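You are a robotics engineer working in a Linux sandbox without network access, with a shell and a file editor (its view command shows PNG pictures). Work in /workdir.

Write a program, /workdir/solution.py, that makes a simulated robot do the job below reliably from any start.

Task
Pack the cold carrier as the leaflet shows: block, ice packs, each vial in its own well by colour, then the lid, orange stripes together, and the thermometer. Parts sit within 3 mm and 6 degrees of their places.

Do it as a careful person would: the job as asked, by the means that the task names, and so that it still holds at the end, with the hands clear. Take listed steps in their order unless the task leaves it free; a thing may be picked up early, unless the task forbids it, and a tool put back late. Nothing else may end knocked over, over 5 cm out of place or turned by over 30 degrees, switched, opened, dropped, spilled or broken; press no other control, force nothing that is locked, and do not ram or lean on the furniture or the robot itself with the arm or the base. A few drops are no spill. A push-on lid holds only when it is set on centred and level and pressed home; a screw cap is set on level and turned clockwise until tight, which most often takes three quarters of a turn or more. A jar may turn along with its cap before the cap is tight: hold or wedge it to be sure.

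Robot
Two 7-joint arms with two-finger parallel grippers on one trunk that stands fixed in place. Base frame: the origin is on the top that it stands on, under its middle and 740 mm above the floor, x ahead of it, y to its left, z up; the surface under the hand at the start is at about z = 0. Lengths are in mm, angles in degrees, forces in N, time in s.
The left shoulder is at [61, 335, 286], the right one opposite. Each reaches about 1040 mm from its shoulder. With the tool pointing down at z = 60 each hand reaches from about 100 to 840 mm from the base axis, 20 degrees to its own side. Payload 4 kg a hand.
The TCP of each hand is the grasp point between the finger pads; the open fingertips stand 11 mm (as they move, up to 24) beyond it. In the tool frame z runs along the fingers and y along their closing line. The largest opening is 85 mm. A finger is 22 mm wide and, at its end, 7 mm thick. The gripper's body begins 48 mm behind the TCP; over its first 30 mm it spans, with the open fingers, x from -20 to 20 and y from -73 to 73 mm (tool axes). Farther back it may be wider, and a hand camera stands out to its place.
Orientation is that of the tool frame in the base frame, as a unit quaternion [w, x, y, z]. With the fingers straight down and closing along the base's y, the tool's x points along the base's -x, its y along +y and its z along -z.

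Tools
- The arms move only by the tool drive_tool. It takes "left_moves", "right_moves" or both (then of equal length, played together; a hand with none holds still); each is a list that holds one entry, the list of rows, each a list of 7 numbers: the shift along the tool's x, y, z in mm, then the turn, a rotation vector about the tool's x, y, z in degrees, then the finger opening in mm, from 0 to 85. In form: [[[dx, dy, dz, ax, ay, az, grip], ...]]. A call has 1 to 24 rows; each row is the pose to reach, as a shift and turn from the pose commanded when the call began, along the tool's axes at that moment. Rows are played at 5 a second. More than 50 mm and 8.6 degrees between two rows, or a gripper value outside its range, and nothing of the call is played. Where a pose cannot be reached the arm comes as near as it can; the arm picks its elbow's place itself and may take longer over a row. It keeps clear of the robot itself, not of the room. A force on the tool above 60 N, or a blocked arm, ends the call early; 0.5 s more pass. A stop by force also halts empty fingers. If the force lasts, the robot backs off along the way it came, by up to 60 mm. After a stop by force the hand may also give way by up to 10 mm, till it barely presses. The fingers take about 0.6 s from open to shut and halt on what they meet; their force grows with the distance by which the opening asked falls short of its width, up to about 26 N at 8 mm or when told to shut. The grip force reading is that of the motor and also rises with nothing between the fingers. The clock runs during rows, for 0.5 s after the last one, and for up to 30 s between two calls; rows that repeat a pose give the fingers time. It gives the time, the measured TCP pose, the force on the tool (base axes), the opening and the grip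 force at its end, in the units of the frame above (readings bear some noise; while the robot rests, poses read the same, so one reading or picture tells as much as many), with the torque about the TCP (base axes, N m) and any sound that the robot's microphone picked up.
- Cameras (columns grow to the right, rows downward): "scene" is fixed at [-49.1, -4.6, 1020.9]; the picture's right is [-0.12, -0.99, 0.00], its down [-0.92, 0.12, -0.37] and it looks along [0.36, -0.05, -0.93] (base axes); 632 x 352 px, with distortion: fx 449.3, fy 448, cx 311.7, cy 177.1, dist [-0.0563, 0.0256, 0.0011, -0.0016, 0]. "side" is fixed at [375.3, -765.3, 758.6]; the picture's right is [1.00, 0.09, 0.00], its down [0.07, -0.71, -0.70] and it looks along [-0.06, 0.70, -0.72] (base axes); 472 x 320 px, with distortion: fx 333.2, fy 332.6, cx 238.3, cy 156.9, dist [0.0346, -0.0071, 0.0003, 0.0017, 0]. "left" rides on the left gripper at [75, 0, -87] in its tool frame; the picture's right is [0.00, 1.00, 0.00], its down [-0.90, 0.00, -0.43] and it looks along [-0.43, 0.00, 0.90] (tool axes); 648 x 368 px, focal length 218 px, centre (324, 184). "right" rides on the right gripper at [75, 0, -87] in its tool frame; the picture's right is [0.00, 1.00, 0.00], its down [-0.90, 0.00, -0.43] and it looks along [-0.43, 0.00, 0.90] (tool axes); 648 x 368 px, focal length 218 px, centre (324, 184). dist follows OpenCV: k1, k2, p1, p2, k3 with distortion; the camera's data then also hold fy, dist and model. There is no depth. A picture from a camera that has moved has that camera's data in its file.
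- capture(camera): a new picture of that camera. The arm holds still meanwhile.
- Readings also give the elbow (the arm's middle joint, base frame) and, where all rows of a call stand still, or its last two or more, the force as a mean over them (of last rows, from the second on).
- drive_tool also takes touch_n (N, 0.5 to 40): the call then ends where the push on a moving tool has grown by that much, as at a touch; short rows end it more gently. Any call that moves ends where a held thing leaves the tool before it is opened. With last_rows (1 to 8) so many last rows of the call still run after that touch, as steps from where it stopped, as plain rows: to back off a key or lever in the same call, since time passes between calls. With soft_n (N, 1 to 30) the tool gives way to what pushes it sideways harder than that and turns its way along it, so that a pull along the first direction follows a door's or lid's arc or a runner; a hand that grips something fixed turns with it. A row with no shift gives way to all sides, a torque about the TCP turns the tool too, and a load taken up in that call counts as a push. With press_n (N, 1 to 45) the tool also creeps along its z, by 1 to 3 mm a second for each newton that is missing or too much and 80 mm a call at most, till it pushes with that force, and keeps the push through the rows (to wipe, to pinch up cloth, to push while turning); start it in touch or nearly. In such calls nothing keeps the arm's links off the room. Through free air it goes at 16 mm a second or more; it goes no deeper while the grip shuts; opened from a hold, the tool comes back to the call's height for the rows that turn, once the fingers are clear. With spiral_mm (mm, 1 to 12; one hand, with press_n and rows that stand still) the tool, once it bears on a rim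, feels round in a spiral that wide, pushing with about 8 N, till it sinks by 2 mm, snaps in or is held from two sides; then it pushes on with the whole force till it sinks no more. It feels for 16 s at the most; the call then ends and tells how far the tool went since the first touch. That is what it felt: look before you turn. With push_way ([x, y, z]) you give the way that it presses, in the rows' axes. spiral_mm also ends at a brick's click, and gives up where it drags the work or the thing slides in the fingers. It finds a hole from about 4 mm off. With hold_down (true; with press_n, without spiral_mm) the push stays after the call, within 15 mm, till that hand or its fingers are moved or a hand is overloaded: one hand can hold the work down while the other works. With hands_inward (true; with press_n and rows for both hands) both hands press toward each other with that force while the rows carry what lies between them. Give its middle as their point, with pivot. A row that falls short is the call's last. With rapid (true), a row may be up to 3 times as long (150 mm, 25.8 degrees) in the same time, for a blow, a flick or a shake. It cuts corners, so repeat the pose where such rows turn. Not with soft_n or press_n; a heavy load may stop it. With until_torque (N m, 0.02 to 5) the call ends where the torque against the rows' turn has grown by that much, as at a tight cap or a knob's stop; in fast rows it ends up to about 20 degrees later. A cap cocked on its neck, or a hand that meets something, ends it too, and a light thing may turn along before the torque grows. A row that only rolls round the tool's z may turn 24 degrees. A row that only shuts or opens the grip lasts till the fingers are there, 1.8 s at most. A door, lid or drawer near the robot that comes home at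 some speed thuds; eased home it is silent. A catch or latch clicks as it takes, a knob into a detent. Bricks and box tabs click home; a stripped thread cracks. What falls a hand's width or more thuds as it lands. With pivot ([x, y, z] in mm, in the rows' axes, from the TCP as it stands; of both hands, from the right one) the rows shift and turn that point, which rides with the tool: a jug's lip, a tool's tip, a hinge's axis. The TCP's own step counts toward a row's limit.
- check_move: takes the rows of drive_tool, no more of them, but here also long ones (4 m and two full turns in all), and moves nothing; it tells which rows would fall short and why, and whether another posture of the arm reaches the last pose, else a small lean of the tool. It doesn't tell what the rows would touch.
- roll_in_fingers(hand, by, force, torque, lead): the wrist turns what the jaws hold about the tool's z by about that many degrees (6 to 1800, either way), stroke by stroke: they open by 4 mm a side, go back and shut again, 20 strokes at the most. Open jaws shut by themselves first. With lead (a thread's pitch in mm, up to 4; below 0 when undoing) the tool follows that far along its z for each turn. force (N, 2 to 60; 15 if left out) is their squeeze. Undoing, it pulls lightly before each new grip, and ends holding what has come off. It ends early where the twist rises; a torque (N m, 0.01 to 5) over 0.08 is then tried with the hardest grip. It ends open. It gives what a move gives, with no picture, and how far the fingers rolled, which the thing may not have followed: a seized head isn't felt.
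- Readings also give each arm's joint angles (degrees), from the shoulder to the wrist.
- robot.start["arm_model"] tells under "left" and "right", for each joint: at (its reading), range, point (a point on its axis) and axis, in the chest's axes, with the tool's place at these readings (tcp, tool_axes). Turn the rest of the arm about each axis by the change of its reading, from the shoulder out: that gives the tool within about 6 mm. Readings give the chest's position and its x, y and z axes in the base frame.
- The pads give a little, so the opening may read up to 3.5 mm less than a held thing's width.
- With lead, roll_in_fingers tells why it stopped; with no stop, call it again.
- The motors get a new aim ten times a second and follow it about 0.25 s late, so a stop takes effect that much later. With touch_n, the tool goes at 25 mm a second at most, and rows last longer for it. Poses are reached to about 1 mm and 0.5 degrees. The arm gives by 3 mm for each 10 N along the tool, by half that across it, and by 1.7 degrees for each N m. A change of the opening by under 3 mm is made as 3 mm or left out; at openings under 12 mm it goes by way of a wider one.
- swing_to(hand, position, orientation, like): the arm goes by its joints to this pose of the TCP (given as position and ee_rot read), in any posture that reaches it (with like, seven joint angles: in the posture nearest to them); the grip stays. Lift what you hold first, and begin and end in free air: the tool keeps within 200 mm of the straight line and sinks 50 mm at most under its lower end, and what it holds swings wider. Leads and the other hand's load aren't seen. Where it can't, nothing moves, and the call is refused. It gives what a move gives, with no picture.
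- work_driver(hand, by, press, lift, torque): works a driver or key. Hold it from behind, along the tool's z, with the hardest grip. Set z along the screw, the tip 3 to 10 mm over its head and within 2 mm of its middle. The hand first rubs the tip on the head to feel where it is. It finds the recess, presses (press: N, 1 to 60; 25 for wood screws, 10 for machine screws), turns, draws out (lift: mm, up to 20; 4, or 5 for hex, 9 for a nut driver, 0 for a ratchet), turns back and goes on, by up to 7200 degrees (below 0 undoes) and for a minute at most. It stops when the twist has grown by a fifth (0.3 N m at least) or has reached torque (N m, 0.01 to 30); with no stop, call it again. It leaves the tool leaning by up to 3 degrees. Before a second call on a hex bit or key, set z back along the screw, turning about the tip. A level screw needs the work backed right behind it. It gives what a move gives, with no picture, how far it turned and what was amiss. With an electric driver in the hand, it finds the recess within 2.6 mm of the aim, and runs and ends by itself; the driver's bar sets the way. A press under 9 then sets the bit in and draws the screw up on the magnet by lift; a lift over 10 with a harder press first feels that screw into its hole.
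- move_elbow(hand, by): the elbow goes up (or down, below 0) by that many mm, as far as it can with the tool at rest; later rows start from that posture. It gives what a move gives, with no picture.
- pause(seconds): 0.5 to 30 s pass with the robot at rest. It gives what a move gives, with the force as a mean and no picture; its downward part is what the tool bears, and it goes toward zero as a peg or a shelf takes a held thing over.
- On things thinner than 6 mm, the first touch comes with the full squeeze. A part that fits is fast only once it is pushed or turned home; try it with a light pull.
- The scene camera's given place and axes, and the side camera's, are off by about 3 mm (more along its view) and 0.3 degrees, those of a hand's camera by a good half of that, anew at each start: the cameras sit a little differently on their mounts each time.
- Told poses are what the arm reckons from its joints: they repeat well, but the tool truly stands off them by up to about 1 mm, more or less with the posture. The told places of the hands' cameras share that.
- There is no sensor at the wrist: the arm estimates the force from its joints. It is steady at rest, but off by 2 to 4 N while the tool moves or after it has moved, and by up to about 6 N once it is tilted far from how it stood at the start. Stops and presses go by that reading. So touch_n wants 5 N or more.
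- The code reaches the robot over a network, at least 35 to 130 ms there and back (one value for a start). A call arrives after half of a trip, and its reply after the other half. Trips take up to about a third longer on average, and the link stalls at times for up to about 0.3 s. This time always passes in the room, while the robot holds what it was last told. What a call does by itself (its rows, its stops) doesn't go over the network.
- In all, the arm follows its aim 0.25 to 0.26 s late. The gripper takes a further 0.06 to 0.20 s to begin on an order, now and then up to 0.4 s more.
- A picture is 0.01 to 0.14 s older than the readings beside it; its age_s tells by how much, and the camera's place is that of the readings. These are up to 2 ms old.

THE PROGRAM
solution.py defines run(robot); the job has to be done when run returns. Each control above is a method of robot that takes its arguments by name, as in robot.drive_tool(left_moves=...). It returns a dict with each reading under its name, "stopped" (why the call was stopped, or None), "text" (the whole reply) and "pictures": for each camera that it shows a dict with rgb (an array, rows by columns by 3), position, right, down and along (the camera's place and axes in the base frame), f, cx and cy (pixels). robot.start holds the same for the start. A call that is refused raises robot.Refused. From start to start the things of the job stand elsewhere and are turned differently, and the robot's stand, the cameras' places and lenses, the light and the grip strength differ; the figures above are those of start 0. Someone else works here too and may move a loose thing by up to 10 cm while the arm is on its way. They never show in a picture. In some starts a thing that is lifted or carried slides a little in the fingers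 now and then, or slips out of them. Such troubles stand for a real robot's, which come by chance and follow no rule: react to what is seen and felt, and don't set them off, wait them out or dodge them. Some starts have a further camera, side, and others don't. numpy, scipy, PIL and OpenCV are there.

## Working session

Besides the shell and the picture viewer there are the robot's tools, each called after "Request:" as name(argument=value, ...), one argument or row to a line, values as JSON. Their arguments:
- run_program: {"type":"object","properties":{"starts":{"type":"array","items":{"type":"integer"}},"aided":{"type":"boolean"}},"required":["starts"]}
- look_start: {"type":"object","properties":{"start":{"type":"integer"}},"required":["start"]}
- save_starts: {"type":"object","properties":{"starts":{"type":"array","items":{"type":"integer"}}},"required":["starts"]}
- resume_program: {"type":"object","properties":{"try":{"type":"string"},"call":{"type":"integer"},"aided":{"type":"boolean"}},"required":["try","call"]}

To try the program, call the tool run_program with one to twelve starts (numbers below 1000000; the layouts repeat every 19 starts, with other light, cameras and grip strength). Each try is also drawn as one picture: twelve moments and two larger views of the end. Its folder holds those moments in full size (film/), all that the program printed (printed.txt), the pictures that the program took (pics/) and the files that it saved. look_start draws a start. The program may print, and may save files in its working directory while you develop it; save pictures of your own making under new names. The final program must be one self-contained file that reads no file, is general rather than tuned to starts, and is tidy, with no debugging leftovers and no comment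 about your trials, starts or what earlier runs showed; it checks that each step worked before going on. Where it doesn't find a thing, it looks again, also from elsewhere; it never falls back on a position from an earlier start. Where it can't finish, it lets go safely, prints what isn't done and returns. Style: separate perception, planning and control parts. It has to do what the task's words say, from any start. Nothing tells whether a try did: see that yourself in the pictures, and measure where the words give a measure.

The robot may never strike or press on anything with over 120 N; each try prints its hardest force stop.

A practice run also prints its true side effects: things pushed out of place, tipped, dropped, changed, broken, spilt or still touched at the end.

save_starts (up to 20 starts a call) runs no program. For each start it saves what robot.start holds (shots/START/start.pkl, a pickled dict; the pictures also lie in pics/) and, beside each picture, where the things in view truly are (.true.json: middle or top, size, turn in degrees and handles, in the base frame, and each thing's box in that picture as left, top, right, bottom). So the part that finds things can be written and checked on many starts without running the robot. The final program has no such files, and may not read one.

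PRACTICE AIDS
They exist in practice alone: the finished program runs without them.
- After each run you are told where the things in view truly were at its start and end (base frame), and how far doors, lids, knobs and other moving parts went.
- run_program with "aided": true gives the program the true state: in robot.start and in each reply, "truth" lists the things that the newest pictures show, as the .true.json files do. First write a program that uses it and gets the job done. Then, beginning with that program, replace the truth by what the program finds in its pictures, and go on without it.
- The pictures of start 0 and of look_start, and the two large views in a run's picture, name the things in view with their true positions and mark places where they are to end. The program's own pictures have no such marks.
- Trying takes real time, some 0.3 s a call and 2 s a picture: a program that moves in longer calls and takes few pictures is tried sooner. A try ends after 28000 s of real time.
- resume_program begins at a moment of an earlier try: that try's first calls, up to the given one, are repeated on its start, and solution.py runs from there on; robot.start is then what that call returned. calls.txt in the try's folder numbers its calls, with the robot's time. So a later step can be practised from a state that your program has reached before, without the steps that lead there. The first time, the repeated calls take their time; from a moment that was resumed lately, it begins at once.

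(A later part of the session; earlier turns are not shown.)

```bash
cd /workdir && cat src/d_scene.py
```

```text
TABLE = (50, 680, -620, 640)
FREE = (20, 20, 20, 20, 20, 20)
LEVEL = (20, 20, 10, 0.1, 0.1, 20)
ON_TABLE = (20, 20, 1, 0.1, 0.1, 20)
RESTING = (20, 20, 0.15, 0.1, 0.1, 20)


def around(point, reach):
    """The part of the table within reach of a point, as (x0, x1, y0, y1)."""
    return (max(point[0] - reach, TABLE[0] - 60), point[0] + reach,
            point[1] - reach, point[1] + reach)


def about_middle(shape, pose, rotation):
    """The pose after a turn, given in the base frame's axes, about the shape's middle."""
    middle = carry(pose, shape.middle)
    return shift(*middle) @ rotation @ shift(*-middle) @ pose


def levelled(shape, pose):
    """The pose laid flat on the face that it nearly rests on; None if it clearly leans."""
    faces = np.vstack([np.eye(3), -np.eye(3)])
    if shape.round:
        faces = np.array([[0, 0, 1], [0, 0, -1], unit(pose[2, :3] * [1, 1, 0])])
    up = pose[:3, :3] @ faces[(faces @ pose[2, :3]).argmax()]
    if up[2] < np.cos(np.radians(14)):
        return None
    return about_middle(shape, pose, turn(*np.degrees(np.cross(up, [0, 0, 1]))))


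def cap_end_up(pose, views, others):
    """A lying vial's pose with z toward the cap, which is the end that looks like the label."""
    shape = VIALS["white"]
    bands = spots([0], [0], (3.5, 6, 8, 19, 25, 31, 42, 44, 46.5))
    contrast = np.zeros((2, 2))
    for view in views:
        points = carry(pose, bands)
        aside = np.cross(np.cross(pose[:3, 2], view.eye - points), pose[:3, 2])
        points += 6 * unit(aside)
        shown = (view.shows(points) & ~view.hidden(points, others)).reshape(3, 3)
        seen = np.log(view.colours(view.rgb, points) + 5).reshape(3, 3, 3)
        if shown.any(axis=1).all():
            low, label, high = (band[part].mean(axis=0) for band, part in zip(seen, shown))
            contrast += [[norm(low - label), 1], [norm(high - label), 1]]
    if contrast[0, 0] >= contrast[1, 0]:
        return pose
    return pose @ shift(z=shape.height) @ turn(x=180)


def read_needle(pose, views):
    """The thermometer's pose, turned as its red needle tells; None if the face isn't seen."""
    angles = np.radians(np.arange(360))
    rays = np.column_stack([np.cos(angles), np.sin(angles), np.zeros(360)])
    redness, count = np.zeros(360), 0
    for view in views:
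        hub = carry(pose, np.array([0, 0, THERMOMETER.height]))
        if unit(view.eye - hub) @ pose[:3, 2] < 0.5 or norm(view.eye - hub) > 260:
            continue
        face = spots(*[np.arange(-2, 2.1, 0.2)] * 2, [0]) @ pose[:3, :3].T + hub
        if not view.shows(hub + 10 * rays @ pose[:3, :3].T).all():
            continue
        dark = -view.colours(view.channels, face)[:, 0]
        weights = np.maximum(dark - np.percentile(dark, 85), 0) + 1e-6
        hub = weights @ face / weights.sum()
        for radius in np.arange(3.5, 9.1, 0.5):
            seen = view.colours(view.channels, hub + radius * rays @ pose[:3, :3].T)
            seen = seen[:, 1] - 0.5 * seen[:, 0]
            redness += seen - np.median(seen)
            count += 1
    if not count or redness.max() < 8 * count:
        return None
    peak = np.maximum(redness - 0.6 * redness.max(), 0)
    return pose @ turn(z=heading(peak @ rays) - NEEDLE_ANGLE)


def measure_load(load, views, opening, down):
    """The pose of a thing in the fingers, from views in the tool's frame; None if not seen.

    The pads fix it along their closing line. It can only turn about that line and slide on them,
    most likely in the direction down, and it may have done so just before the last view.
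    """
    shape = CLOSE_UPS.get(load.shape, load.shape)
    pinch = np.array([0, 0, fingertip(opening) - 6])
    pivot = carry(inv(load.pose), pinch)
    down = unit(down * [1, 0, 1])
    across = np.cross([0, 1, 0], down)
    freedom = np.append(np.abs(down) + [0.1, 0.3, 0.1], [0.1, 0.8, 0.1])

    def oddness(aside, sunk, angle):
        return (np.minimum(0.025 * aside ** 2, 0.12) + np.maximum(0.002 * sunk, -0.01 * sunk)
                + np.minimum(0.007 * np.abs(angle), 0.12))

    expected = judge(shape, load.pose, views[-1:], [])[2]

    def support(pose, view):
        edges, colour, length = judge(shape, pose, [view], [], held=True)
        return edges * min(1, colour + 0.25) * min(1, (length + 20) / (expected + 1))

    def rate(guess):
        pose = fit(shape, guess, views[-1:], [], freedom, (2.5, 2, 1.5, 1.5), pivot)
        slid = carry(pose, pivot) - pinch
        earlier = max(support(pose, views[0]), support(load.pose, views[0]))
        return ((support(pose, views[-1]) + earlier) / 2
                - oddness(slid @ across, slid @ down, apart(pose, load.pose)[1]), pose)

    moves = spots(np.arange(-6, 6.1, 1.5), np.arange(-4.5, 15.1, 1.5), np.arange(-40, 41, 2.5))
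    slides = np.tile(np.eye(4), (len(moves), 1, 1))
    slides[:, :3, :3] = Rotation.from_rotvec(moves[:, 2:] * [0, 1, 0], degrees=True).as_matrix()
    slides[:, :3, 3] = pinch + moves[:, :2] @ [across, down]
    slides = slides @ shift(*-pinch) @ load.pose
    scores = rate_edges(shape, slides, views[-1:], 1.5) - oddness(*moves.T)
    rated = [rate(guess) for guess in (load.pose, *best_apart(slides, scores, 10, 2, shape)[0])]
    score, pose = max(rated, key=lambda pair: pair[0])
    measure_load.scores = rated[0], max(rated[1:], key=lambda pair: pair[0])
    return pose if score > 0.12 else None


class Scene:
    """Where the things are, as far as the pictures have shown it."""

    def __init__(self):
        shapes = {"base": BASE, "leaflet": LEAFLET, "lid": LID, "first board": BOARD,
                  "second board": BOARD, "block": BLOCK, "first ice pack": ICE_PACK,
                  "second ice pack": ICE_PACK}
        shapes.update({f"{colour} vial": shape for colour, shape in VIALS.items()
                       if colour != "white"})
        shapes.update({"thermometer": THERMOMETER, "white vial": VIALS["white"]})
        self.things = {name: Thing(name, shape) for name, shape in shapes.items()}
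        self.holes = []  # places where a board has, or may have, a hole

    def known(self, *left_out):
        return [thing for thing in self.things.values()
                if thing.pose is not None and thing not in left_out]

    def missing(self):
        return [thing for thing in self.things.values() if thing.pose is None]

    def seat(self, name):
        """The pose in which a part is to end, from that of the part that takes it."""
        seat, support, _ = STEPS[name]
        carrier, holder = self.things["base"].pose, self.things[support]
        if support in STEPS and holder.pose is not None:
            options = [holder.pose @ turned @ inv(STEPS[support].seat)
                       for turned in symmetries(holder.shape)]
            carrier = min(options, key=lambda option: apart(option, carrier)[1])
        return carrier @ seat

    def is_seated(self, name):
        """Whether a part sits all the way down in its own hole."""
        thing, support = self.things[name], STEPS[name].support
        if thing.pose is None or (support in STEPS and not self.is_seated(support)):
            return False
        seat, top = self.seat(name), np.array([0, 0, thing.shape.height])
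        pose = min((thing.pose @ turned for turned in symmetries(thing.shape)),
                   key=lambda pose: apart(pose, seat)[1])
        off = carry(pose, top) - carry(seat, top)
        return (norm(off[:2]) < 5 and abs(off[2]) < 2.8
                and apart(pose, seat)[1] < (16 if thing.shape.round else 5))

    def needle_error(self):
        """How far the thermometer is turned from the way that the leaflet shows."""
        turned = inv(self.seat("thermometer")) @ self.things["thermometer"].pose
        return heading(turned[:, 0])

    def is_done(self, name):
        thing = self.things[name]
        return self.is_seated(name) and not (thing.turn_known and abs(self.needle_error()) > 3.5)

    def ground(self, places, thing):
        """The height of what a thing would rest on at each place."""
        heights = np.zeros(len(places))
        for other in self.known(thing):
            if other.shape.reach > max(50, 0.9 * thing.shape.reach) and tilt(other.pose) < 10:
                own = carry(inv(other.pose), places)
                for solid in other.shape.solids:
                    own[:, 2] = solid.middle[2]
                    over = (solid.distance(own) < 0) & (solid.half[:2].min() > 20)
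                    heights = np.maximum(heights, over * (other.pose[2, 3] + solid.top))
        return heights

    def way_to_rest(self, thing, pose):
        """How far a level pose is above the nearest height at which the thing can rest there."""
        shape, middle = thing.shape, carry(pose, thing.shape.middle)
        ground = self.ground(middle[None], thing)[0]
        if 45 < tilt(pose) < 135:
            return carry(pose, shape.skin)[:, 2].min() - ground
        feet = [ground] + [ground - sink for sink in shape.sinks if ground > 10]
        if thing.name in STEPS and self.in_carrier(middle):
            feet.append(self.seat(thing.name)[2, 3])
        return min(middle[2] - shape.middle[2] - np.array(feet), key=abs)

    def places(self, thing, views, area, step):
        """Points a step apart on the surfaces of the area, where the thing might be."""
        shape = thing.shape
        places = spots(np.arange(area[0], area[1] + step, step),
                       np.arange(area[2], area[3] + step, step), [0])
        for twin in self.known(thing):
            if twin.shape is shape:
                places = places[norm(places[:, :2] - twin.middle[:2], axis=1) > 0.9 * shape.girth]
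        for place in thing.refuted:
            places = places[norm(places[:, :2] - place[:2], axis=1) > 30]
        if thing.name in STEPS:
            seated = thing.name == "lid" and self.is_seated("lid")
            places[:, 2] = thing.pose[2, 3] if seated else self.ground(places, thing)
        if shape.reach < 80:
            busy = rate_places(shape, places + [0, 0, 15], views)
            places = places[busy >= 0.4 * busy.max()]
        return places

    def guesses(self, thing, tilts, places, step):
        """The poses in which the thing rests with one of the tilts at one of the places."""
        if thing.shape is LEAFLET:
            rests = np.array([turn(z=yaw) @ LEAFLET_STANCE for yaw in range(-12, 13, 4)])
        else:
            rests = stances(thing.shape, tilts, step)
        poses = np.repeat(rests, len(places), axis=0)
        poses[:, :3, 3] += np.tile(places, (len(rests), 1))
        standing = (poses[:, 2, 2] > 0.99) & (poses[:, 2, 3] > 10)
        return np.vstack([poses[~standing]] + [shift(z=-sink) @ poses[standing]
                                               for sink in thing.shape.sinks])

    def fits(self, thing, guess, views):
        """Fits the thing freely and as resting level; gives each pose with its head start."""
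        shape, others = thing.shape, self.known(thing)
        if len(shape.rests) == 1:
            return [(0, fit(shape, guess, views, others, ON_TABLE))]
        free = fit(shape, guess, views, others, FREE)
        flats = [flat for flat in (levelled(shape, free), levelled(shape, guess)) if flat is not None]
        if not flats:
            return [(0, free)]
        level = fit(shape, flats[0], views, others, LEVEL, (3, 2, 1.5, 1.5))
        sink = self.way_to_rest(thing, level)
        if shape.reach < 50 and abs(sink) < 7:
            level = fit(shape, shift(z=-sink) @ level, views, others, RESTING, (3, 2, 1.5, 1.5))
        if shape is THERMOMETER and abs(free[2, 2]) > 0.9:  # its mirroring side feigns a lean
            return [(0.08, level)]
        return [(0, free), (0.08 if tilt(level) > 45 else 0.03, level)]

    def rate(self, thing, guess, views, bare):
        """Fits the thing from a guess; gives how well the pictures bear it out, and the pose.

        A small thing outside the carrier has to show in the bare views, which lack the edges
        of all other things, and has to stand out from its surroundings.
        """
        shape, others, rated = thing.shape, self.known(thing), []
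        for bonus, pose in self.fits(thing, guess, views):
            alone = shape.reach < 50 and not self.in_carrier(carry(pose, shape.middle))
            edges, colour, _ = judge(shape, pose, bare if alone else views, others)
            edges -= 2 * max(0, clutter(shape, pose, bare) - 0.04) if alone else 0
            rated.append(((edges + bonus) * min(1, colour + 0.25) * self.has_room(thing, pose), pose))
        return max(rated, key=lambda pair: pair[0])

    def in_carrier(self, point):
        base = self.things["base"].pose
        return base is not None and (np.abs(carry(inv(base), point))[:2] < BASE.solids[0].half[:2]).all()

    def has_room(self, thing, pose):
        """Whether the thing can have that pose without being in the table or in another thing."""
        shape = thing.shape
        if shape is LEAFLET:
            return True
        skin, middle = carry(pose, shape.skin), carry(pose, shape.middle)
        top = skin[skin[:, 2] > skin[:, 2].max() - 3]
        for other in self.known(thing):
            if abs(other.shape.reach - shape.reach) < 5 and norm(other.middle - middle) < 0.8 * shape.girth:
                return False
            if other.shape.reach > shape.reach + 10:
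                own = carry(inv(other.pose), top)
                gaps = np.min([solid.distance(own) for solid in other.shape.solids], axis=0)
                if gaps.min() < -5 or gaps.max() < 6:
                    return False
        return skin[:, 2].min() > -5

    def find(self, thing, views, area, hints=()):
        """Looks for the thing in the area and at the hinted poses; tells if it was found."""
        shape = thing.shape
        others = self.known(thing)
        bare = [view.without(others) for view in views]
        step = np.clip(round(shape.reach / 6), 5, 20)
        rated = [(1.1 * score, pose) for score, pose in
                 (self.rate(thing, hint, views, bare) for hint in hints)]
        if area and thing.name in STEPS and self.things["base"].pose is not None:
            x, y = self.seat(thing.name)[:2, 3]
            if area[0] < x < area[1] and area[2] < y < area[3]:
                rated.append(self.rate(thing, self.seat(thing.name), views, bare))
        places = self.places(thing, bare, area, step) if area else None
        for tilts in shape.rests if area else ():
            freedom = (ON_TABLE if len(shape.rests) == 1 else
                       LEVEL if tilts is shape.rests[0] else FREE)
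            guesses = self.guesses(thing, tilts, places, step)
            rated += [self.rate(thing, pose, views, bare)
                      for pose in search(shape, guesses, bare, step, freedom)]
            if max(score for score, _ in rated) > shape.sure:
                break
        self.rated = rated
        score, pose = max(rated, key=lambda pair: pair[0])
        if score < 0.7 * shape.sure:
            return False
        if shape in VIALS.values() and tilt(pose) > 25:
            pose = cap_end_up(pose, views, others)
        if shape.round and 3 < tilt(pose) < 177:
            pose = pose @ turn(z=heading(pose[2]))
        needle = read_needle(pose, views) if shape is THERMOMETER and tilt(pose) < 60 else None
        thing.pose, thing.turn_known = pose if needle is None else needle, needle is not None
        thing.doubtful = score < shape.sure
        return True

    def lose(self, thing):
        thing.last_place, thing.pose = thing.middle, None

    def follow_carrier(self, views):
        """Finds the carrier again, with all that is in it; tells if it was found."""
        seated = [self.things[name] for name in STEPS if self.is_seated(name)]
        lead = self.things["lid" if self.is_seated("lid") else "base"]
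        before = lead.pose
        if not self.find(lead, views, around(lead.middle, 120), [before]):
            return False
        if apart(lead.pose, before)[1] > 90:  # it looks much the same from either end
            self.find(lead, views, None, [lead.pose @ turn(z=180)])
        if apart(lead.pose, before)[1] > 90:
            lead.pose = lead.pose @ turn(z=180)
        for thing in seated + [self.things["base"]]:
            if thing is not lead:
                thing.pose = lead.pose @ inv(before) @ thing.pose
        return True

    def refine_block(self, views):
        """Measures where the seated block lies within the play of its pocket."""
        block = self.things["block"]
        pose = fit(BLOCK, self.seat("block"), views, self.known(block), (1, 1, 1, 0.1, 0.1, 1))
        block.pose = pose if max(apart(pose, self.seat("block"))) < 2.5 else self.seat("block")

    def review(self, views, *left_out):
        """Notes which of the other parts in the views have been moved."""
        for thing in self.known(*left_out):
            if thing.name not in STEPS or self.is_seated(thing.name):
                continue
            others = self.known(thing)
            if judge(thing.shape, thing.pose, views, others)[2] < 6 * thing.shape.reach:
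                continue
            bare = [view.without(others) for view in views]
            if self.rate(thing, thing.pose, views, bare)[0] < 0.5 * thing.shape.sure:
                before = thing.pose
                if self.find(thing, views, around(thing.middle, 120)) and thing.doubtful:
                    thing.pose = before

    def find_missing(self, views):
        for thing in self.missing():
            if self.find(thing, views, TABLE) and thing.shape is BOARD:
                self._tell_boards_apart(views)
            if thing.shape is ICE_PACK and thing.pose is not None:
                self.holes += list(carry(thing.pose, spots([0], (-20, 20), [0])))

    def _tell_boards_apart(self, views):
        """Gives the holes and the post to the board, and the end of it, that shows them best."""
        boards = [thing for thing in self.known() if thing.shape is BOARD]
        if len(boards) == 2:
            options = [(board, board.pose @ turn(z=yaw)) for board in boards for yaw in (0, 180)]
            board, pose = max(options, key=lambda option: judge(
                VIAL_HOLES, option[1], views, self.known(option[0]))[0])
            board.shape, board.pose = VIAL_BOARD, pose
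            self.holes += [carry(pose, hole.middle) for hole, _ in VIAL_BOARD.marks]
```

```bash
cd /workdir && cat src/e_planning.py
```

```text
# ======================================================================================
# Planning
# ======================================================================================

SHOULDERS = {"left": np.array([58, 333, 286]), "right": np.array([58, -333, 286])}
UPPER_ARM, FOREARM, HAND_LENGTH = 420.8, 314.4, 309.5
DOWN = np.diag([-1.0, 1, -1, 1])
ROW_SHIFT, ROW_TURN = 44, 7.5
TRAVEL_MARGIN, TRAVEL_HEIGHT = 10, 95
STAND = Thing("stand", Shape([cylinder(100, 0, 125), cylinder(76, 0, 800), Prism(90, 60, 0, 60, 130, x=40)]
                             + [cylinder(104, 0, 340, 60, y) for y in (-330, 330)]), np.eye(4))
WALL = Shape([Prism(40, 1600, 0, 0, 500, x=20)])
IDLE_HAND = Shape([cylinder(220, -20, 360)])


def tool_pose(point, yaw=180, lean=0):
    """The tool pointing down at a point, with its camera on the far side unless turned."""
    return shift(*point) @ turn(z=yaw) @ DOWN @ turn(y=lean)


def raised(pose, by):
    return shift(z=by) @ pose


def glide(start, goal, long_way=False, spacing=ROW_SHIFT):
    """Poses along the straight line to the goal, turning about the vertical either way round."""
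    def lean_and_yaw(pose):
        axis = np.cross([0, 0, -1], pose[:3, 2])
        lean = unit(axis) * np.degrees(np.arctan2(norm(axis), -pose[2, 2]))
        return np.append(lean, heading((turn(*-lean) @ pose @ DOWN)[:, 0]))

    first, way = lean_and_yaw(start), goal[:3, 3] - start[:3, 3]
    change = lean_and_yaw(goal) - first
    change[3] = wrap(change[3]) - long_way * np.copysign(360, wrap(change[3]))
    count = int(np.ceil(max(norm(way) / spacing, (norm(change[:3]) + abs(change[3])) / ROW_TURN, 1)))
    return [shift(*(start[:3, 3] + part * way)) @ turn(*(first + part * change)[:3])
            @ turn(z=first[3] + part * change[3]) @ DOWN for part in np.arange(1, count + 1) / count]


def posture(hand, poses):
    """With the elbow up: the wrist's distance from the shoulder, its bend, and its roll, which
    has its limits at 0 and 360."""
    span = poses[..., :3, 3] - HAND_LENGTH * poses[..., :3, 2] - SHOULDERS[hand]
    distance, outward = norm(span, axis=-1, keepdims=True), unit(span)
    along = (UPPER_ARM ** 2 - FOREARM ** 2 + distance ** 2) / (2 * distance)
    upward = unit([0, 0, 1] - outward * outward[..., 2:])
    elbow = along * outward + np.sqrt(np.maximum(UPPER_ARM ** 2 - along ** 2, 0)) * upward
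    forearm = np.einsum("...ij,...i->...j", poses[..., :3, :3], unit(elbow - span))
    x, y, z = np.moveaxis(forearm, -1, 0)
    bend, roll = np.degrees([np.arccos(np.clip(-z, -1, 1)), np.arctan2(y, x)])
    return distance[..., 0], bend, roll % 360


def sweep(hand, start, goal, height):
    """Poses from start to goal that straighten the hand and carry it round the shoulder."""
    def bearing_radius_roll(pose):
        wrist = (pose[:3, 3] - HAND_LENGTH * pose[:3, 2] - SHOULDERS[hand])[:2]
        return np.clip([heading(wrist), norm(wrist), posture(hand, pose)[2]],
                       [-180, 290, 25], [180, 560, 335])

    stations = [tool_pose((*carry(turn(z=bearing), np.array([radius, 0, 0]))[:2]
                           + SHOULDERS[hand][:2], height), bearing + roll)
                for bearing, radius, roll
                in np.linspace(bearing_radius_roll(start), bearing_radius_roll(goal), 5)]
    return [pose for first, last in itertools.pairwise([start, *stations, goal])
            for pose in glide(first, last)]


def strain(hand, poses):
    """How awkward each pose is for the arm; infinite where it is out of reach."""
    distance, bend, roll = posture(hand, poses)
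    lean = np.degrees(np.arccos(np.clip(-poses[..., 2, 2], -1, 1)))
    twist = np.abs(roll - 180)
    across = -np.sign(SHOULDERS[hand][1]) * poses[..., 1, 3]
    cost = (lean + 0.05 * twist + 0.08 * np.maximum(across, 0) + np.maximum(twist - 125, 0)
            + 0.5 * (np.maximum(290 - distance, 0) + np.maximum(distance - 660, 0))
            + np.maximum(bend - 100, 0) + 2 * np.maximum(30 - bend, 0))
    within = (distance > 255) & (distance < 715) & (bend < 112) & (twist < 158) & (lean < 65)
    return np.where(within, cost, np.inf)


def can_pass(hand, path):
    """Whether the wrist stays in reach and off the limit of its roll along a path."""
    distance, bend, roll = posture(hand, np.array(path))
    return (248 < distance.min() and distance.max() < 725 and bend.max() < 115
            and np.abs(np.diff(roll)).max(initial=0) < 90)


@functools.lru_cache
def hand_balls(opening):
    """Balls in the tool frame that cover the hand, with more margin away from the fingertips."""
    points = []
    for piece in finger_pieces(opening):
        rim = piece[len(piece) // 2:]
        for first, last in zip(rim, np.roll(rim, 1, axis=0)):
            count = int(norm(last - first) / (4 if len(rim) == 4 else 8)) + 1
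            edge = np.linspace(first, last, count, endpoint=False)
            points += [edge * [across, 1, 1] for across in np.linspace(-1, 1, 5)]
    points = np.vstack(points)
    body = np.array([(0, 0, z, 56) for z in range(-115, -330, -35)]
                    + [(82, 0, -98, 36), (62, 0, -140, 42)])
    return (np.vstack([points, body[:, :3]]),
            np.append(0.3 + 0.06 * (fingertip(opening) - points[:, 2]), body[:, 3]))


def clearance(poses, opening, obstacles, load=None):
    """The least gap between the hand, with its load, and the table or an obstacle; and the
    least height above the table."""
    points, radii = hand_balls(round(opening))
    if load:
        points = np.vstack([points, carry(load.pose, load.shape.skin)])
        radii = np.append(radii, np.zeros(len(load.shape.skin)))
    points, radii = carry(np.array(poses), points).reshape(-1, 3), np.tile(radii, len(poses))
    gap = height = (points[:, 2] - radii).min()
    for thing in obstacles:
        near = np.flatnonzero(norm(points - thing.middle, axis=1) - radii < thing.shape.reach + 25)
        if len(near):
            own = carry(inv(thing.pose), points[near])
            gap = min(gap, *((solid.distance(own) - radii[near]).min() for solid in thing.shape.solids))
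    return gap, height


@dataclass(eq=False)
class Grasp:
    pose: np.ndarray  # of the tool, in the thing's frame
    width: float
    cost: float


def pinches(frame, width, leans, beyond, aside=0.0, cost=0.0):
    """Grasps that close along the frame's y and lean about it.

    The frame's origin comes to lie that far behind the fingertips and aside of their middle.
    """
    return [Grasp(frame @ DOWN @ turn(y=side * lean) @ shift(-side * aside, 0, beyond - fingertip(width))
                  @ turn(z=flip), width, cost)
            for lean in leans for side in ((1, -1) if lean else (1,)) for flip in (0, 180)]


@functools.lru_cache
def grasps_of(shape):
    """All the ways to take a shape. The dear ones are for a thing that has fallen over."""
    across, lengthwise, sideways = turn(z=90), turn(x=90), turn(y=90)
    if shape is LID:
        sets = [(shift(z=85), 16, (0,), 12), (shift(z=85), 16, (10, 20, 30), 9)]
    elif shape is BLOCK:
        sets = [(shift(z=38), 54, (0,), 8.5), (shift(z=38), 54, (10, 20), 6),
                (shift(36, 0, 30), 54, (45, 90, 135), 8, 0, 60),
                (shift(36, 0, 12), 54, (45, 135), 8, 0, 60), (shift(z=4), 54, (180,), 6, 0, 60),
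                *[(shift(0, 16 * side, 21) @ turn(x=-90 * side), 42, (0, 25, 45), 9, 0, 60)
                  for side in (-1, 1)]]
    elif shape is ICE_PACK:
        sets = [(shift(z=58) @ across, 18, (0,), 6.5), (shift(z=58) @ across, 18, (10, 20), 5),
                (shift(z=58) @ across, 18, (20, 30), 2, 0, 5),
                (shift(0, 19, 59) @ across, 18, (45,), 3, 0, 20),
                (shift(0, 20, 33) @ across, 18, (90,), 6, 0, 30),
                (shift(z=54), 56, (0, 15, 30), 10, 0, 25),
                (shift(z=56), 56, (35, 45, 55), 5, 5.5, 25),
                (shift(z=33) @ sideways, 56, (0,), 5, 0, 30),
                (shift(z=33) @ lengthwise @ sideways, 66, (0,), 5, 0, 40)]
    elif shape is THERMOMETER:
        sets = [(shift(z=43), 32, (0,), 6.5), (shift(z=43), 32, (10,), 5),
                (shift(z=44), 32, (20, 35, 45, 55), 3.2, -3.5),
                (shift(z=39.2), 32, (125, 135, 145), 3.2, 3.5),
                (shift(z=41), 32, (180,), 3.5, 0, 40),
                (shift(10.5, 0, 41.7) @ sideways @ across, 12.5, (0,), 5.5, 0, 30)]
    else:
        sets = [(shift(z=42), 13, (0, 10), 9), (shift(z=43), 13, (20, 30), 7),
                (shift(z=44), 13, (40, 50), 4, 0, 5), (shift(z=44.5), 13, (35, 45, 55), 3.7, 7.3, 10),
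                (shift(z=8), 13, (135,), 4, 0, 10), (shift(z=25), 13, (90,), 5, 0, 20),
                (shift(z=44), 13, (90,), 4.5, 0, 30), (shift(z=5), 13, (90,), 4.5, 0, 30),
                (shift(z=25) @ lengthwise, 50, (0,), 4, 0, 40),
                (shift(z=25) @ lengthwise, 50, (15,), 1.5, -3, 50)]
    found = {}
    for turned, grasp in itertools.product(symmetries(shape), sum((pinches(*s) for s in sets), [])):
        pose = turned @ grasp.pose
        found.setdefault(pose_key(pose), Grasp(pose, grasp.width, grasp.cost))
    return list(found.values())


def pose_key(pose):
    return (np.round(pose, 2) + 0.0).tobytes()


@dataclass
class Transfer:
    """A way to bring a thing to a target with one grasp."""
    cost: float
    hand: str
    grasp: Grasp
    pick: np.ndarray
    opening: float
    place: np.ndarray
    release: float


class Planner:
    """Chooses grasps, viewpoints and routes that keep clear of what the scene holds."""

    def __init__(self, scene):
        self.scene = scene
        self.failures = []  # (hand, tool pose) of what has gone wrong before

    def obstacles(self, hand, *left_out):
        leaflet = self.scene.things["leaflet"].pose
        wall = Thing("wall", WALL, shift(700 if leaflet is None else leaflet[0, 3] + 170))
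        idle = Thing("idle hand", IDLE_HAND, shift(*parking("left" if hand == "right" else "right")[:3, 3]))
        return self.scene.known(*left_out) + [STAND, wall, idle]

    def routes(self, hand, start, goal, opening, load=None):
        """Paths that rise, cross and sink to the goal: straight across, the lowest first, and
        then round the shoulder."""
        obstacles = self.obstacles(hand)
        far = norm(goal[:2, 3] - start[:2, 3]) > 130 or apart(start, goal)[1] > 40

        def crossings():
            for extra in (0, 20, 45, 80, 130):
                height = max(start[2, 3], goal[2, 3]) + extra
                first, last = (raised(pose, height - pose[2, 3]) for pose in (start, goal))
                for long_way in (False, True):
                    crossing = glide(first, last, long_way)
                    if not far or clearance([first] + crossing, opening, [], load)[1] >= TRAVEL_HEIGHT:
                        yield first, crossing
            for extra, height in itertools.product((45, 0, 90), (230, 310)):
                first, last = (raised(pose, extra * (pose[2, 3] < 250)) for pose in (start, goal))
                yield first, sweep(hand, first, last, height)

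        for first, crossing in crossings():
            rise = glide(start, first) + [first] if first[2, 3] > start[2, 3] + 5 else []
            sink = crossing[-1:] + glide(crossing[-1], goal) if crossing[-1][2, 3] > goal[2, 3] + 5 else []
            path = rise + crossing[:-1] + (crossing[-1:] + sink if sink else [goal])
            if (can_pass(hand, [start] + path)
                    and clearance([first] + crossing, opening, obstacles, load)[0] >= TRAVEL_MARGIN):
                yield path

    def in_the_clear(self, hand, pose, opening, load=None):
        """The pose, raised as little as it takes to be clear of everything; None if it can't be."""
        obstacles = self.obstacles(hand)
        for extra in (0, 15, 30, 50, 75, 105):
            higher = raised(pose, extra)
            if (can_pass(hand, [higher]) and 12 < posture(hand, higher)[2] < 348
                    and clearance([higher], opening, obstacles, load)[0] >= TRAVEL_MARGIN + 3):
                return higher
        return None

    def beside(self, hand, pose, spread, opening, load=None):
        """Viewpoints to the sides of a pose, the most useful first."""
        sideways = unit(pose[:3, 1] * [1, 1, 0])
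        options = []
        for cost, angle in ((0, 0), (0, 180), (150, 90), (150, -90)):
            place = pose[:3, 3] + carry(turn(z=angle), spread * sideways)
            for twist in (0, 20, -20, 40, -40):
                moved = shift(*place) @ turn(z=twist) @ shift(*-pose[:3, 3]) @ pose
                moved = self.in_the_clear(hand, moved, opening, load)
                if moved is not None and abs(posture(hand, moved)[2] - posture(hand, pose)[2]) < 90:
                    options.append((cost + abs(twist) + moved[2, 3] + min(strain(hand, moved), 100), moved))
                    break
        return [moved for _, moved in sorted(options, key=lambda option: option[0])]

    def viewpoint(self, hand, point, distance, like=DOWN @ turn(z=180)):
        """A handy pose of the open hand that looks at a point from a distance, turned much like
        another pose; None if there is none."""
        poses = np.array([tool_pose(point, yaw, lean) @ shift(z=-distance)
                          for yaw in range(0, 360, 30) for lean in (0, -20, 20, -35, 35)])
        costs = strain(hand, poses) + 30 * (1 - poses[:, :2, 0] @ unit(like[:2, 0]))
        for index in np.argsort(costs)[:20]:
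            pose = self.in_the_clear(hand, poses[index], 85) if costs[index] < np.inf else None
            if pose is not None:
                return pose
        return None

    def _finger_room(self, hand, pose, width, gaps, obstacles):
        """The cost of the tightness round a pose, and how far the fingers may open there."""
        column = [raised(pose, height) for height in (0, 7, 16, 30, 50)]
        if not can_pass(hand, column):
            return np.inf, width
        shut = clearance([pose], width, obstacles[1:])[0]
        best = np.inf, width
        for narrowness, gap in gaps if shut > -1 else ():
            spare = min(shut, clearance(column, width + gap, obstacles)[0])
            if spare > -1:
                best = min(best, (narrowness + 4 * max(0, 4 - spare) + 30 * max(0, -spare), width + gap))
            if spare >= min(shut, 4):
                break
        if best[0] < np.inf and self.in_the_clear(hand, raised(pose, 25), best[1]) is None:
            return np.inf, width
        again = sum(hand == tried and max(apart(pose, failed)) < 12 for tried, failed in self.failures)
        return best[0] + 25 * again, best[1]

    def transfers(self, tools, thing, targets, grasps=None):
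        """Ways to bring a thing to one of the (pose, cost) targets, the best first.

        tools gives the present pose of each hand that may do it. With grasps given, the thing
        is in the hand already.
        """
        held, grasps = grasps is not None, grasps or grasps_of(thing.shape)
        poses = np.array([grasp.pose for grasp in grasps])
        places = np.array([pose for pose, _ in targets])[:, None] @ poses
        hands, costs, picks = list(tools), [], {}
        for hand in hands:
            picks[hand] = tools[hand][None] if held else thing.pose @ poses
            now, then, last = (posture(hand, pose)[2] for pose in (tools[hand], picks[hand], places))
            costs.append([grasp.cost for grasp in grasps] + np.array([[cost] for _, cost in targets])
                         + (0 if held else strain(hand, picks[hand])) + strain(hand, places)
                         + 0.06 * np.abs(then - now) + (0.3 if held else 0.03) * np.abs(last - then))
        costs, rooms, ready = np.array(costs), {}, []

        def room(hand, pose, grasp, thing_pose, gaps):
            key = hand, pose_key(pose), gaps
            if key not in rooms:
                obstacles = [Thing(thing.name, thing.shape, thing_pose)] + self.obstacles(hand, thing)
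                rooms[key] = self._finger_room(hand, pose, grasp.width, gaps, obstacles)
            return rooms[key]

        for flat in np.argsort(costs, axis=None)[:np.isfinite(costs).sum()]:
            while ready and ready[0][0] <= costs.flat[flat]:
                yield heapq.heappop(ready)[2]
            which, target, index = np.unravel_index(flat, costs.shape)
            hand, grasp, place = hands[which], grasps[index], places[target, index]
            pick = picks[hand][index]
            tight, opening = (0, 0) if held else room(
                hand, pick, grasp, thing.pose, ((0, 22), (6, 15), (16, 10)))
            if tight < np.inf:
                cramped, release = room(hand, place, grasp, targets[target][0], ((0, 14), (4, 9)))
                cost = costs.flat[flat] + tight + cramped
                if cost < np.inf:
                    heapq.heappush(ready, (cost, flat, Transfer(cost, hand, grasp, pick, opening, place, release)))
        while ready:
            yield heapq.heappop(ready)[2]

    def free_spots(self, thing, near):
        """Some flat, empty places, well apart, where a thing can be set down; the handiest first.

        The table beyond the left board is not known to be free.
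        """
        boards = [other.middle[1] for other in self.scene.known() if other.shape in (BOARD, VIAL_BOARD)]
        places = spots(range(220, 521, 20), range(-500, 501, 20), [0])
        places[:, 2] = self.scene.ground(places, thing)
        room = np.minimum(max(boards + [160]) + 140 - places[:, 1], thing.shape.reach + 70)
        for offset in spots((-1, 0, 1), (-1, 0, 1), [0]) * (thing.shape.reach + 15):
            room[self.scene.ground(places + offset, thing) != places[:, 2]] = 0
        for hole in self.scene.holes:
            room = np.minimum(room, 2 * norm(places[:, :2] - hole[:2], axis=1))
        for other in self.obstacles("left", thing):
            own = carry(inv(other.pose), places + [0, 0, 10])
            for solid in other.shape.solids:
                if solid is not BOARD.solids[0]:
                    room = np.minimum(room, solid.distance(own))
        room[places[:, 2] > BOARD_TOP + 5] = 0
        merit = room - 0.05 * norm(places[:, :2] - near[:2], axis=1) - 0.1 * np.abs(places[:, 0] - 380)
        chosen = []
        for index in np.argsort(-merit):
            if (not chosen or room[index] > thing.shape.reach + 8) and all(
                    norm(places[index] - place) > 110 for place in chosen):
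                chosen.append(places[index])
        return chosen[:5]

    def rests(self, thing, near, tilts):
        """Poses in which a thing can rest at a free spot with one of the tilts."""
        poses = stances(thing.shape, tilts, 2 * np.pi * thing.shape.reach / (1.5 * 7.9))
        return [shift(*spot) @ pose for spot in self.free_spots(thing, near) for pose in poses]

    def ways_out(self, hand, tool, load, width):
        """Ways to set a load down at a free spot: flat if it can be, else as it hangs."""
        thing, grasp = self.scene.things[load.name], Grasp(inv(load.pose), width, 0)
        rests = [(rest @ turned, 0) for rest in self.rests(thing, tool[:3, 3], thing.shape.steady)
                 for turned in symmetries(thing.shape)]
        yield from itertools.islice(self.transfers({hand: tool}, thing, rests, [grasp]), 0, 12, 4)
        for spot, yaw in itertools.product(self.free_spots(thing, tool[:3, 3]), (180, 90, -90)):
            place = tool_pose(spot, yaw)
            place = raised(place, spot[2] - clearance([place], width, [], load)[1])
            if strain(hand, place) < np.inf:
                yield Transfer(0, hand, grasp, tool, width, place, width + 20)

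    def detours(self, tools, thing, targets):
        """Ways to lay a thing down afresh at a free spot, if possible so that the next grasp can
        bring it to a target."""
        stops = []
        for rank, tilts in enumerate(thing.shape.steady):
            for rest in self.rests(thing, thing.middle, [tilts]):
                thing.pose, before = rest, thing.pose
                onward = next(self.transfers(tools, thing, targets), None)
                thing.pose = before
                stops += [(rest @ turned, onward.cost if onward else 500 + 200 * rank)
                          for turned in symmetries(thing.shape)]
        return self.transfers(tools, thing, stops)


def parking(hand):
    return tool_pose((330, np.copysign(560, SHOULDERS[hand][1]), 320))
```

```bash
cd /workdir && cat src/f_control.py src/g_job.py
```

```text
# ======================================================================================
# Control
# ======================================================================================


EASY_POSTURE = [0, 5, 0, 95, 0, 80, 0]


class Mishap(Exception):
    """An attempt has gone wrong; the step can be tried again."""


class Unfinished(Exception):
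    """The job can't be finished."""


class Arm:
    """One arm with its gripper and its camera, driven in the base frame."""

    def __init__(self, robot, hand):
        self.robot, self.hand = robot, hand
        self.reading = robot.start
        self.bias = np.zeros(3)  # of the position that is read, against that of the camera
        self.lens = np.eye(4)    # the camera's true pose in its told frame
        self.aim = self.pose     # the pose that the present command stands for
        self.order = 85          # the opening that is asked for
        self.load = None         # the thing in the fingers, with its pose in the tool's frame
        self.grasp = None

    @property
    def pose(self):
        w, x, y, z = self.reading[f"{self.hand}_ee_rot"]
        pose = shift(*(self.reading[f"{self.hand}_position"] - self.bias))
        pose[:3, :3] = Rotation.from_quat([x, y, z, w]).as_matrix()
        return pose

    @property
    def width(self):
        return self.reading[f"{self.hand}_gripper_width"]

    @property
    def opening(self):
        return self.grasp.width if self.load else min(self.order, 85)

    def _rows(self, poses):
        rows, turned = [], np.zeros(3)
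        for step in inv(self.aim) @ np.array(poses):
            short = rotation_vector(step)
            turned = min(short, short - 360 * unit(short), key=lambda vector: norm(vector - turned))
            rows.append([*step[:3, 3].tolist(), *turned.tolist(), float(min(self.order, 85))])
        return {f"{self.hand}_moves": [rows]}

    def _drive(self, poses, **options):
        """Plays one call; tells whether the tool has come to its last pose."""
        try:
            self.reading = self.robot.drive_tool(**self._rows(poses), **options)
        except self.robot.Refused as refusal:
            raise Mishap(f"a move was refused: {refusal}") from refusal
        distance, angle = apart(self.pose, poses[-1])
        arrived = not self.reading["stopped"] and distance < 6 and angle < 4 and "press_n" not in options
        miss = inv(poses[-1]) @ self.pose
        self.aim = (poses[-1] @ shift(*0.65 * miss[:3, 3]) @ turn(*0.4 * rotation_vector(miss))
                    if arrived else self.pose)
        if self.load and abs(self.width - self.grasp.width) > 5:
            raise Mishap(f"the {self.load.name} has slipped")
        return arrived

    def can_follow(self, path):
        rows = path[::-1][::len(path) // 24 + 1][::-1]
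        try:
            return "fall short" not in self.robot.check_move(**self._rows(rows))["text"]
        except self.robot.Refused:
            return False

    def follow(self, path):
        path = path + path[-1:]
        for first in range(0, len(path), 23):
            if not self._drive(path[first:first + 23]):
                raise Mishap(f"the {self.hand} arm was stopped on its way")

    def swing(self, pose):
        """Goes by the joints to a pose high over the table, into a posture with the elbow up."""
        x, y, z, w = Rotation.from_matrix(pose[:3, :3]).as_quat().tolist()
        try:
            self.reading = self.robot.swing_to(hand=self.hand, position=pose[:3, 3].tolist(),
                                               orientation=[w, x, y, z], like=EASY_POSTURE)
        except self.robot.Refused as refusal:
            raise Mishap(f"a swing was refused: {refusal}") from refusal
        self.aim = self.pose

    def rise(self, height):
        self._drive(glide(self.aim, raised(self.aim, height), spacing=20) + [raised(self.aim, height)])

    def lower(self, pose, force, stops=()):
        """Sinks to a pose unless it touches something first; tells whether it did.

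        At the heights given as stops it halts, which lets it take out its error.
        """
        for height in (*stops, 0):
            goal = raised(pose, height)
            if height == 0 or goal[2, 3] < self.aim[2, 3] - 3:
                path = glide(self.aim, goal, spacing=max(3.0, apart(self.aim, goal)[0] / 22))
                self._drive(path + path[-1:], touch_n=force)
                if self.reading["stopped"]:
                    return True
        return False

    def press(self, force, **options):
        """Pushes straight down; the push stays till the tool is moved."""
        self._drive([self.aim] * 6, press_n=force, push_way=(-self.aim[2, :3]).tolist(), **options)

    def grip(self, opening):
        self.order = opening
        self._drive([self.aim])

    def take_picture(self):
        """A picture, the camera's told pose and the tool's pose."""
        picture = self.robot.capture(camera=self.hand)["pictures"][self.hand]
        told = shift(*picture["position"])
        axes = np.column_stack([picture["right"], picture["down"], picture["along"]])
        told[:3, :3] = Rotation.from_matrix(axes).as_matrix()
        tool = told @ inv(CAMERA_MOUNT)
        self.bias += 0.3 * (self.pose - tool)[:3, 3]
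        return picture, told, tool

    def look(self):
        picture, told, tool = self.take_picture()
        return View(picture, told @ self.lens, self.width), tool


SURVEY = {"right": ((300, -260), (300, -40), (480, -40), (480, -260), (480, -480), (300, -480)),
          "left": ((300, 300), (300, 120), (480, 120), (480, 300), (480, 480), (300, 480))}
ATTEMPTS = 9
BACK_OFF = 50


class Packer:
    """Carries out the leaflet's steps, looking before and after each."""

    def __init__(self, robot):
        self.arms = {hand: Arm(robot, hand) for hand in SHOULDERS}
        self.scene = Scene()
        self.planner = Planner(self.scene)
        self.attempts = collections.Counter()

    def pack(self):
        self.first_survey()
        while self.undone():
            thing = self.scene.things[self.undone()[0]]
            self.attempts[thing] += 1
            if self.attempts[thing] > ATTEMPTS:
                raise Unfinished(f"the {thing.name} won't go in")
            try:
                self.carry_out(thing)
            except Mishap as mishap:
                print(f"Trying again: {mishap}.")
                self.recover()

    def undone(self):
        if self.scene.things["base"].pose is None:
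            return list(STEPS)
        return [name for name in STEPS if not self.scene.is_done(name)]

    # Moving about

    def travel(self, arm, goal):
        """Takes the first planned route that the arm can follow; tells if there was one."""
        routes = self.planner.routes(arm.hand, arm.aim, goal, arm.opening, arm.load)
        for path in itertools.islice(routes, 8):
            if len(path) < 4 or arm.can_follow(path):
                arm.follow(path)
                return True
        return False

    def straighten(self, arm):
        """Brings the arm into the posture that the planner reckons with."""
        home = tool_pose((380, SHOULDERS[arm.hand][1], 350))
        if not self.travel(arm, home):
            arm.rise(max(0, home[2, 3] - arm.aim[2, 3]))
        arm.swing(home)

    def move(self, arm, goal):
        if not self.travel(arm, goal):
            self.straighten(arm)
            if not self.travel(arm, goal):
                self.planner.failures.append((arm.hand, goal))
                raise Mishap(f"the {arm.hand} hand has no way to {goal[:3, 3].round()}")

    def park(self, arm):
        if max(apart(arm.aim, parking(arm.hand))) > 10:
            self.move(arm, parking(arm.hand))

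    def use(self, hand):
        """The arm of that hand, with the other one out of its way."""
        for arm in self.arms.values():
            if arm.hand != hand:
                self.park(arm)
        return self.arms[hand]

    # Looking

    def first_survey(self):
        """Calibrates the hand cameras on the open fingers and finds everything on the table."""
        views = []
        for hand, points in SURVEY.items():
            arm, shots = self.use(hand), []
            self.straighten(arm)
            for point in points:
                self.move(arm, tool_pose((*point, 300)))
                shots.append(arm.take_picture())
            arm.lens = calibrate([picture for picture, _, _ in shots])
            views += [View(picture, told @ arm.lens, 85) for picture, told, _ in shots]
        self.scene.find_missing(views)

    def look_from(self, arm, poses):
        """The views, each with the tool's pose, from those of the poses that can be reached."""
        seen = []
        for pose in poses:
            if next(self.planner.routes(arm.hand, arm.aim, pose, arm.opening, arm.load), None):
                self.move(arm, pose)
                seen.append(arm.look())
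        if not seen:
            raise Mishap("there is no place to look from")
        return seen

    def look_over(self, points, distance):
        """Views of points on the table; each hand takes its side, or all if they lie together."""
        sides = points[:, 1] if np.ptp(points[:, 1]) > 300 else np.full(len(points), points[:, 1].mean())
        views = []
        for hand, own in (("right", points[sides <= 0]), ("left", points[sides > 0])):
            poses = [self.planner.viewpoint(hand, point, distance) for point in own]
            poses = [pose for pose in poses if pose is not None]
            if poses:
                arm = self.use(hand)
                arm.order = 85
                views += [view for view, _ in self.look_from(arm, poses)]
        return views

    def seek(self, thing):
        """Looks for a lost thing round its last place, then all over the table."""
        rounds = [(spots((300, 480), range(-480, 481, 192), [0]), 300, TABLE),
                  (spots((200, 360, 520), range(-480, 481, 160), [0]), 190, TABLE)]
        if thing.last_place is not None:
            ring = thing.last_place * [1, 1, 0] + [(-55, -70, 0), (55, -70, 0), (55, 70, 0), (-55, 70, 0)]
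            rounds.insert(0, (ring, 190, around(thing.last_place, 170)))
        for points, distance, area in rounds:
            views = self.look_over(points[np.argsort(points[:, 1], kind="stable")], distance)
            if self.scene.find(thing, views, area):
                self.scene.review(views, thing)
                return
        raise Unfinished(f"the {thing.name} is not to be found")

    def close_viewpoints(self, arm, thing, holding):
        """Two poses to look at a thing from, the first if possible right behind one that holds it."""
        distance = 140 if thing.doubtful else 70
        hover = None
        if tilt(holding) > 158:
            hover = self.planner.in_the_clear(arm.hand, holding @ shift(z=-distance), arm.opening)
        if hover is None:
            hover = self.planner.viewpoint(arm.hand, thing.middle, distance + 25, holding)
        if hover is None:
            self.planner.failures.append((arm.hand, holding))
            raise Mishap(f"there is no room to look at the {thing.name}")
        return [hover] + self.planner.beside(arm.hand, hover, 70, arm.opening)[:1]

    def inspect(self, arm, thing, pick):
        """Measures a thing from nearby, and ends near the pose to pick it."""
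        views = [view for view, _ in self.look_from(arm, self.close_viewpoints(arm, thing, pick)[::-1])]
        if not self.scene.find(thing, views, around(thing.middle, 115), [thing.pose]):
            if thing.doubtful:
                thing.refuted.append(thing.middle)
            self.scene.lose(thing)
            raise Mishap(f"the {thing.name} is not where it was")
        self.scene.review(views, thing)

    # The steps

    def targets(self, thing):
        """The poses in which a part counts as seated, each with how much less it is wanted."""
        seat = self.scene.seat(thing.name)
        return [(seat @ turned, 60 * (thing.turn_known and index > 0))
                for index, turned in enumerate(symmetries(thing.shape))]

    def plan(self, thing, hands):
        """The best transfer, and whether it ends in the seat rather than at a stop on the way."""
        tools = {hand: self.arms[hand].aim for hand in hands}
        if self.scene.is_seated(thing.name):
            return next(self.planner.transfers(tools, thing, self.targets(thing)[:1]), None), True
        direct = next(self.planner.transfers(tools, thing, self.targets(thing)), None)
        if direct and direct.cost < 260:
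            return direct, True
        detour = next(self.planner.detours(tools, thing, self.targets(thing)), None)
        return (direct, True) if direct and not (detour and detour.cost < direct.cost + 80) else (detour, False)

    def carry_out(self, thing):
        for needed in (self.scene.things["base"], thing):
            if needed.pose is None:
                self.seek(needed)
        for _ in range(4):
            transfer, direct = self.plan(thing, self.arms)
            if transfer is None:
                raise Unfinished(f"the {thing.name} can't be taken where it is")
            arm, expected, from_afar = self.use(transfer.hand), thing.middle, thing.doubtful
            arm.order = transfer.opening
            self.inspect(arm, thing, transfer.pick)
            if self.scene.is_done(thing.name):
                return
            if norm(thing.middle - expected) < 20 and (thing.doubtful or not from_afar):
                transfer, direct = self.plan(thing, [arm.hand])
                if transfer is not None:
                    break
        else:
            raise Mishap(f"the {thing.name} doesn't stay where it is seen")
        in_its_hole = self.scene.is_seated(thing.name)
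        self.pick(arm, thing, transfer)
        if in_its_hole:
            arm.follow(next(path for path in (glide(arm.aim, transfer.place, way) for way in (False, True))
                            if can_pass(arm.hand, path)))
            arm.follow([transfer.place])
            self.let_go(arm, transfer.release)
        elif direct:
            self.insert(arm, thing)
        else:
            return self.set_down(arm, transfer)
        self.verify(arm, thing)

    def pick(self, arm, thing, transfer):
        arm.order = transfer.opening
        above = self.planner.in_the_clear(arm.hand, raised(transfer.pick, 25), arm.opening)
        self.planner.failures.append((arm.hand, transfer.pick))
        if above is None:
            raise Mishap(f"there is no room over the {thing.name}")
        self.move(arm, above)
        if arm.lower(transfer.pick, 9, stops=(12,)):
            if arm.pose[2, 3] > transfer.pick[2, 3] + 3:
                raise Mishap(f"the fingers met something on the way to the {thing.name}")
            arm.rise(1)
        arm.grip(0)
        if abs(arm.width - transfer.grasp.width) > 4:
            arm.grip(transfer.opening)
            raise Mishap(f"the fingers didn't close on the {thing.name}")
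        self.planner.failures.pop()
        off = (inv(arm.pose) @ transfer.pick)[:3, 3] * [1, 0, 1]
        arm.load = Thing(thing.name, thing.shape, shift(*off) @ inv(transfer.grasp.pose))
        arm.grasp = transfer.grasp
        self.scene.lose(thing)

    def placing(self, arm, targets):
        """The best way to bring the thing in the fingers to one of the targets."""
        grasp = Grasp(inv(arm.load.pose), arm.grasp.width, 0)
        thing = self.scene.things[arm.load.name]
        transfer = next(self.planner.transfers({arm.hand: arm.aim}, thing, targets, [grasp]), None)
        if transfer is None:
            raise Mishap(f"the {thing.name} can't be put in the way it is held")
        return transfer

    def line_up(self, arm, thing):
        """Measures the load and the carrier from over the seat; gives the transfer that is left."""
        step, height = STEPS[thing.name], 25
        spread = 55 + 2 * np.abs(carry(arm.load.pose, thing.shape.skin)[:, 1]).max()
        for _ in range(4):
            place = self.placing(arm, self.targets(thing)).place
            hover = self.planner.in_the_clear(arm.hand, raised(place, step.depth + height), arm.opening, arm.load)
            if hover is None:
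                raise Mishap("there is no room over the carrier")
            sides = self.planner.beside(arm.hand, hover, spread, arm.opening, arm.load)
            seen = self.look_from(arm, sides[:2] + [hover])
            close = [view.from_tool(tool) for view, tool in seen[-2:]]
            held = measure_load(arm.load, close, arm.width, -arm.aim[2, :3])
            if held is None and self.attempts[thing] == 1:
                raise Mishap(f"the {thing.name} hangs in the fingers in an unknown way")
            held = arm.load.pose if held is None else held
            needle = read_needle(held, close) if thing.shape is THERMOMETER else None
            if needle is not None:
                held, thing.turn_known = needle, True
            arm.load.pose = held
            views = [view.past(Thing(thing.name, thing.shape, tool @ held)) for view, tool in seen]
            if not self.scene.follow_carrier(views):
                height += 70
                continue
            if step.support == "block":
                self.scene.refine_block(views)
            transfer = self.placing(arm, self.targets(thing))
            if height == 25 and max(apart(transfer.place, place)) < 20:
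                return transfer
            height = 25
        raise Mishap("the carrier is not to be seen")

    def insert(self, arm, thing):
        depth = STEPS[thing.name].depth
        for _ in range(3):
            transfer = self.line_up(arm, thing)
            if self.feel_in(arm, transfer.place, depth):
                if thing.shape is LID:
                    arm.press(20)
                    arm.press(4)
                return self.let_go(arm, transfer.release)
            arm.rise(depth + 30 + transfer.place[2, 3] - arm.pose[2, 3])
        raise Mishap(f"the {thing.name} doesn't find its hole")

    def feel_in(self, arm, place, depth):
        """Lowers the load into its hole; tells whether it has come to bear deep in it."""
        if not arm.lower(raised(place, -10), 7, stops=(depth + 23, depth + 14)):
            return False
        for options in ({}, {"spiral_mm": 4}):
            if 2.5 < arm.pose[2, 3] - place[2, 3] < depth + 10:
                arm.press(12, **options)
                if not options and arm.pose[2, 3] - place[2, 3] < depth - 15:
                    break
        off = (arm.pose - place)[:3, 3]
        return off[2] < max(4, depth - 13) and norm(off[:2]) < 9

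    def set_down(self, arm, transfer):
        above = self.planner.in_the_clear(arm.hand, raised(transfer.place, 30), arm.opening, arm.load)
        if above is None:
            self.planner.failures.append((arm.hand, transfer.place))
            raise Mishap(f"there is no room to set the {arm.load.name} down")
        self.move(arm, above)
        arm.lower(raised(transfer.place, -40), 6)
        self.let_go(arm, transfer.release)

    def let_go(self, arm, opening):
        load, arm.load = arm.load, None
        self.scene.things[load.name].pose = arm.pose @ load.pose
        arm.grip(opening)
        arm.rise(BACK_OFF)

    def verify(self, arm, thing):
        """Looks whether a part has stayed where it was let go."""
        arm.order, thing.doubtful = 60, False
        poses = self.close_viewpoints(arm, thing, raised(arm.aim, -BACK_OFF))
        views = [view for view, _ in self.look_from(arm, poses)]
        if thing.shape is not LID:
            self.scene.follow_carrier(views)
        if not (self.scene.find(thing, views, None, [thing.pose]) and self.scene.is_seated(thing.name)
                or self.scene.find(thing, views, around(thing.middle, 115), [thing.pose])):
            self.scene.lose(thing)

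    # Mishaps

    def recover(self):
        """Brings the hands into a safe state: empty, and clear of everything."""
        for arm in self.arms.values():
            for attempt in range(6):
                try:
                    self.clear_hand(arm, attempt)
                    break
                except Mishap as mishap:
                    print(f"While putting things right, {mishap}.")
            else:
                raise Unfinished(f"the {arm.hand} hand can't be cleared")

    def clear_hand(self, arm, attempt):
        if arm.load and arm.width < 2:
            thing = self.scene.things[arm.load.name]
            thing.last_place, arm.load = carry(arm.pose @ arm.load.pose, thing.shape.middle), None
        if arm.load:
            arm.grasp = Grasp(arm.grasp.pose, arm.width, 0)
        if arm.pose[2, 3] < 200:
            arm.rise(60)
        if arm.load:
            ways = list(self.planner.ways_out(arm.hand, arm.aim, arm.load, arm.grasp.width))
            if not ways:
                raise Mishap(f"there is no place for the {arm.load.name}")
            self.set_down(arm, ways[attempt % len(ways)])

    def leave(self):
        """Lets go safely of whatever is still held, and takes the hands away."""
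        for arm in self.arms.values():
            with contextlib.suppress(Mishap):
                if arm.load:
                    arm.lower(raised(arm.aim, -arm.aim[2, 3]), 6)
                    self.let_go(arm, arm.width + 14)
            with contextlib.suppress(Mishap):
                self.park(arm)


def run(robot):
    packer = Packer(robot)
    try:
        packer.pack()
        print("The carrier is packed.")
    except (Mishap, Unfinished) as trouble:
        print(f"Stopped: {trouble}. Not done: {', '.join(packer.undone())}.")
    packer.leave()
```

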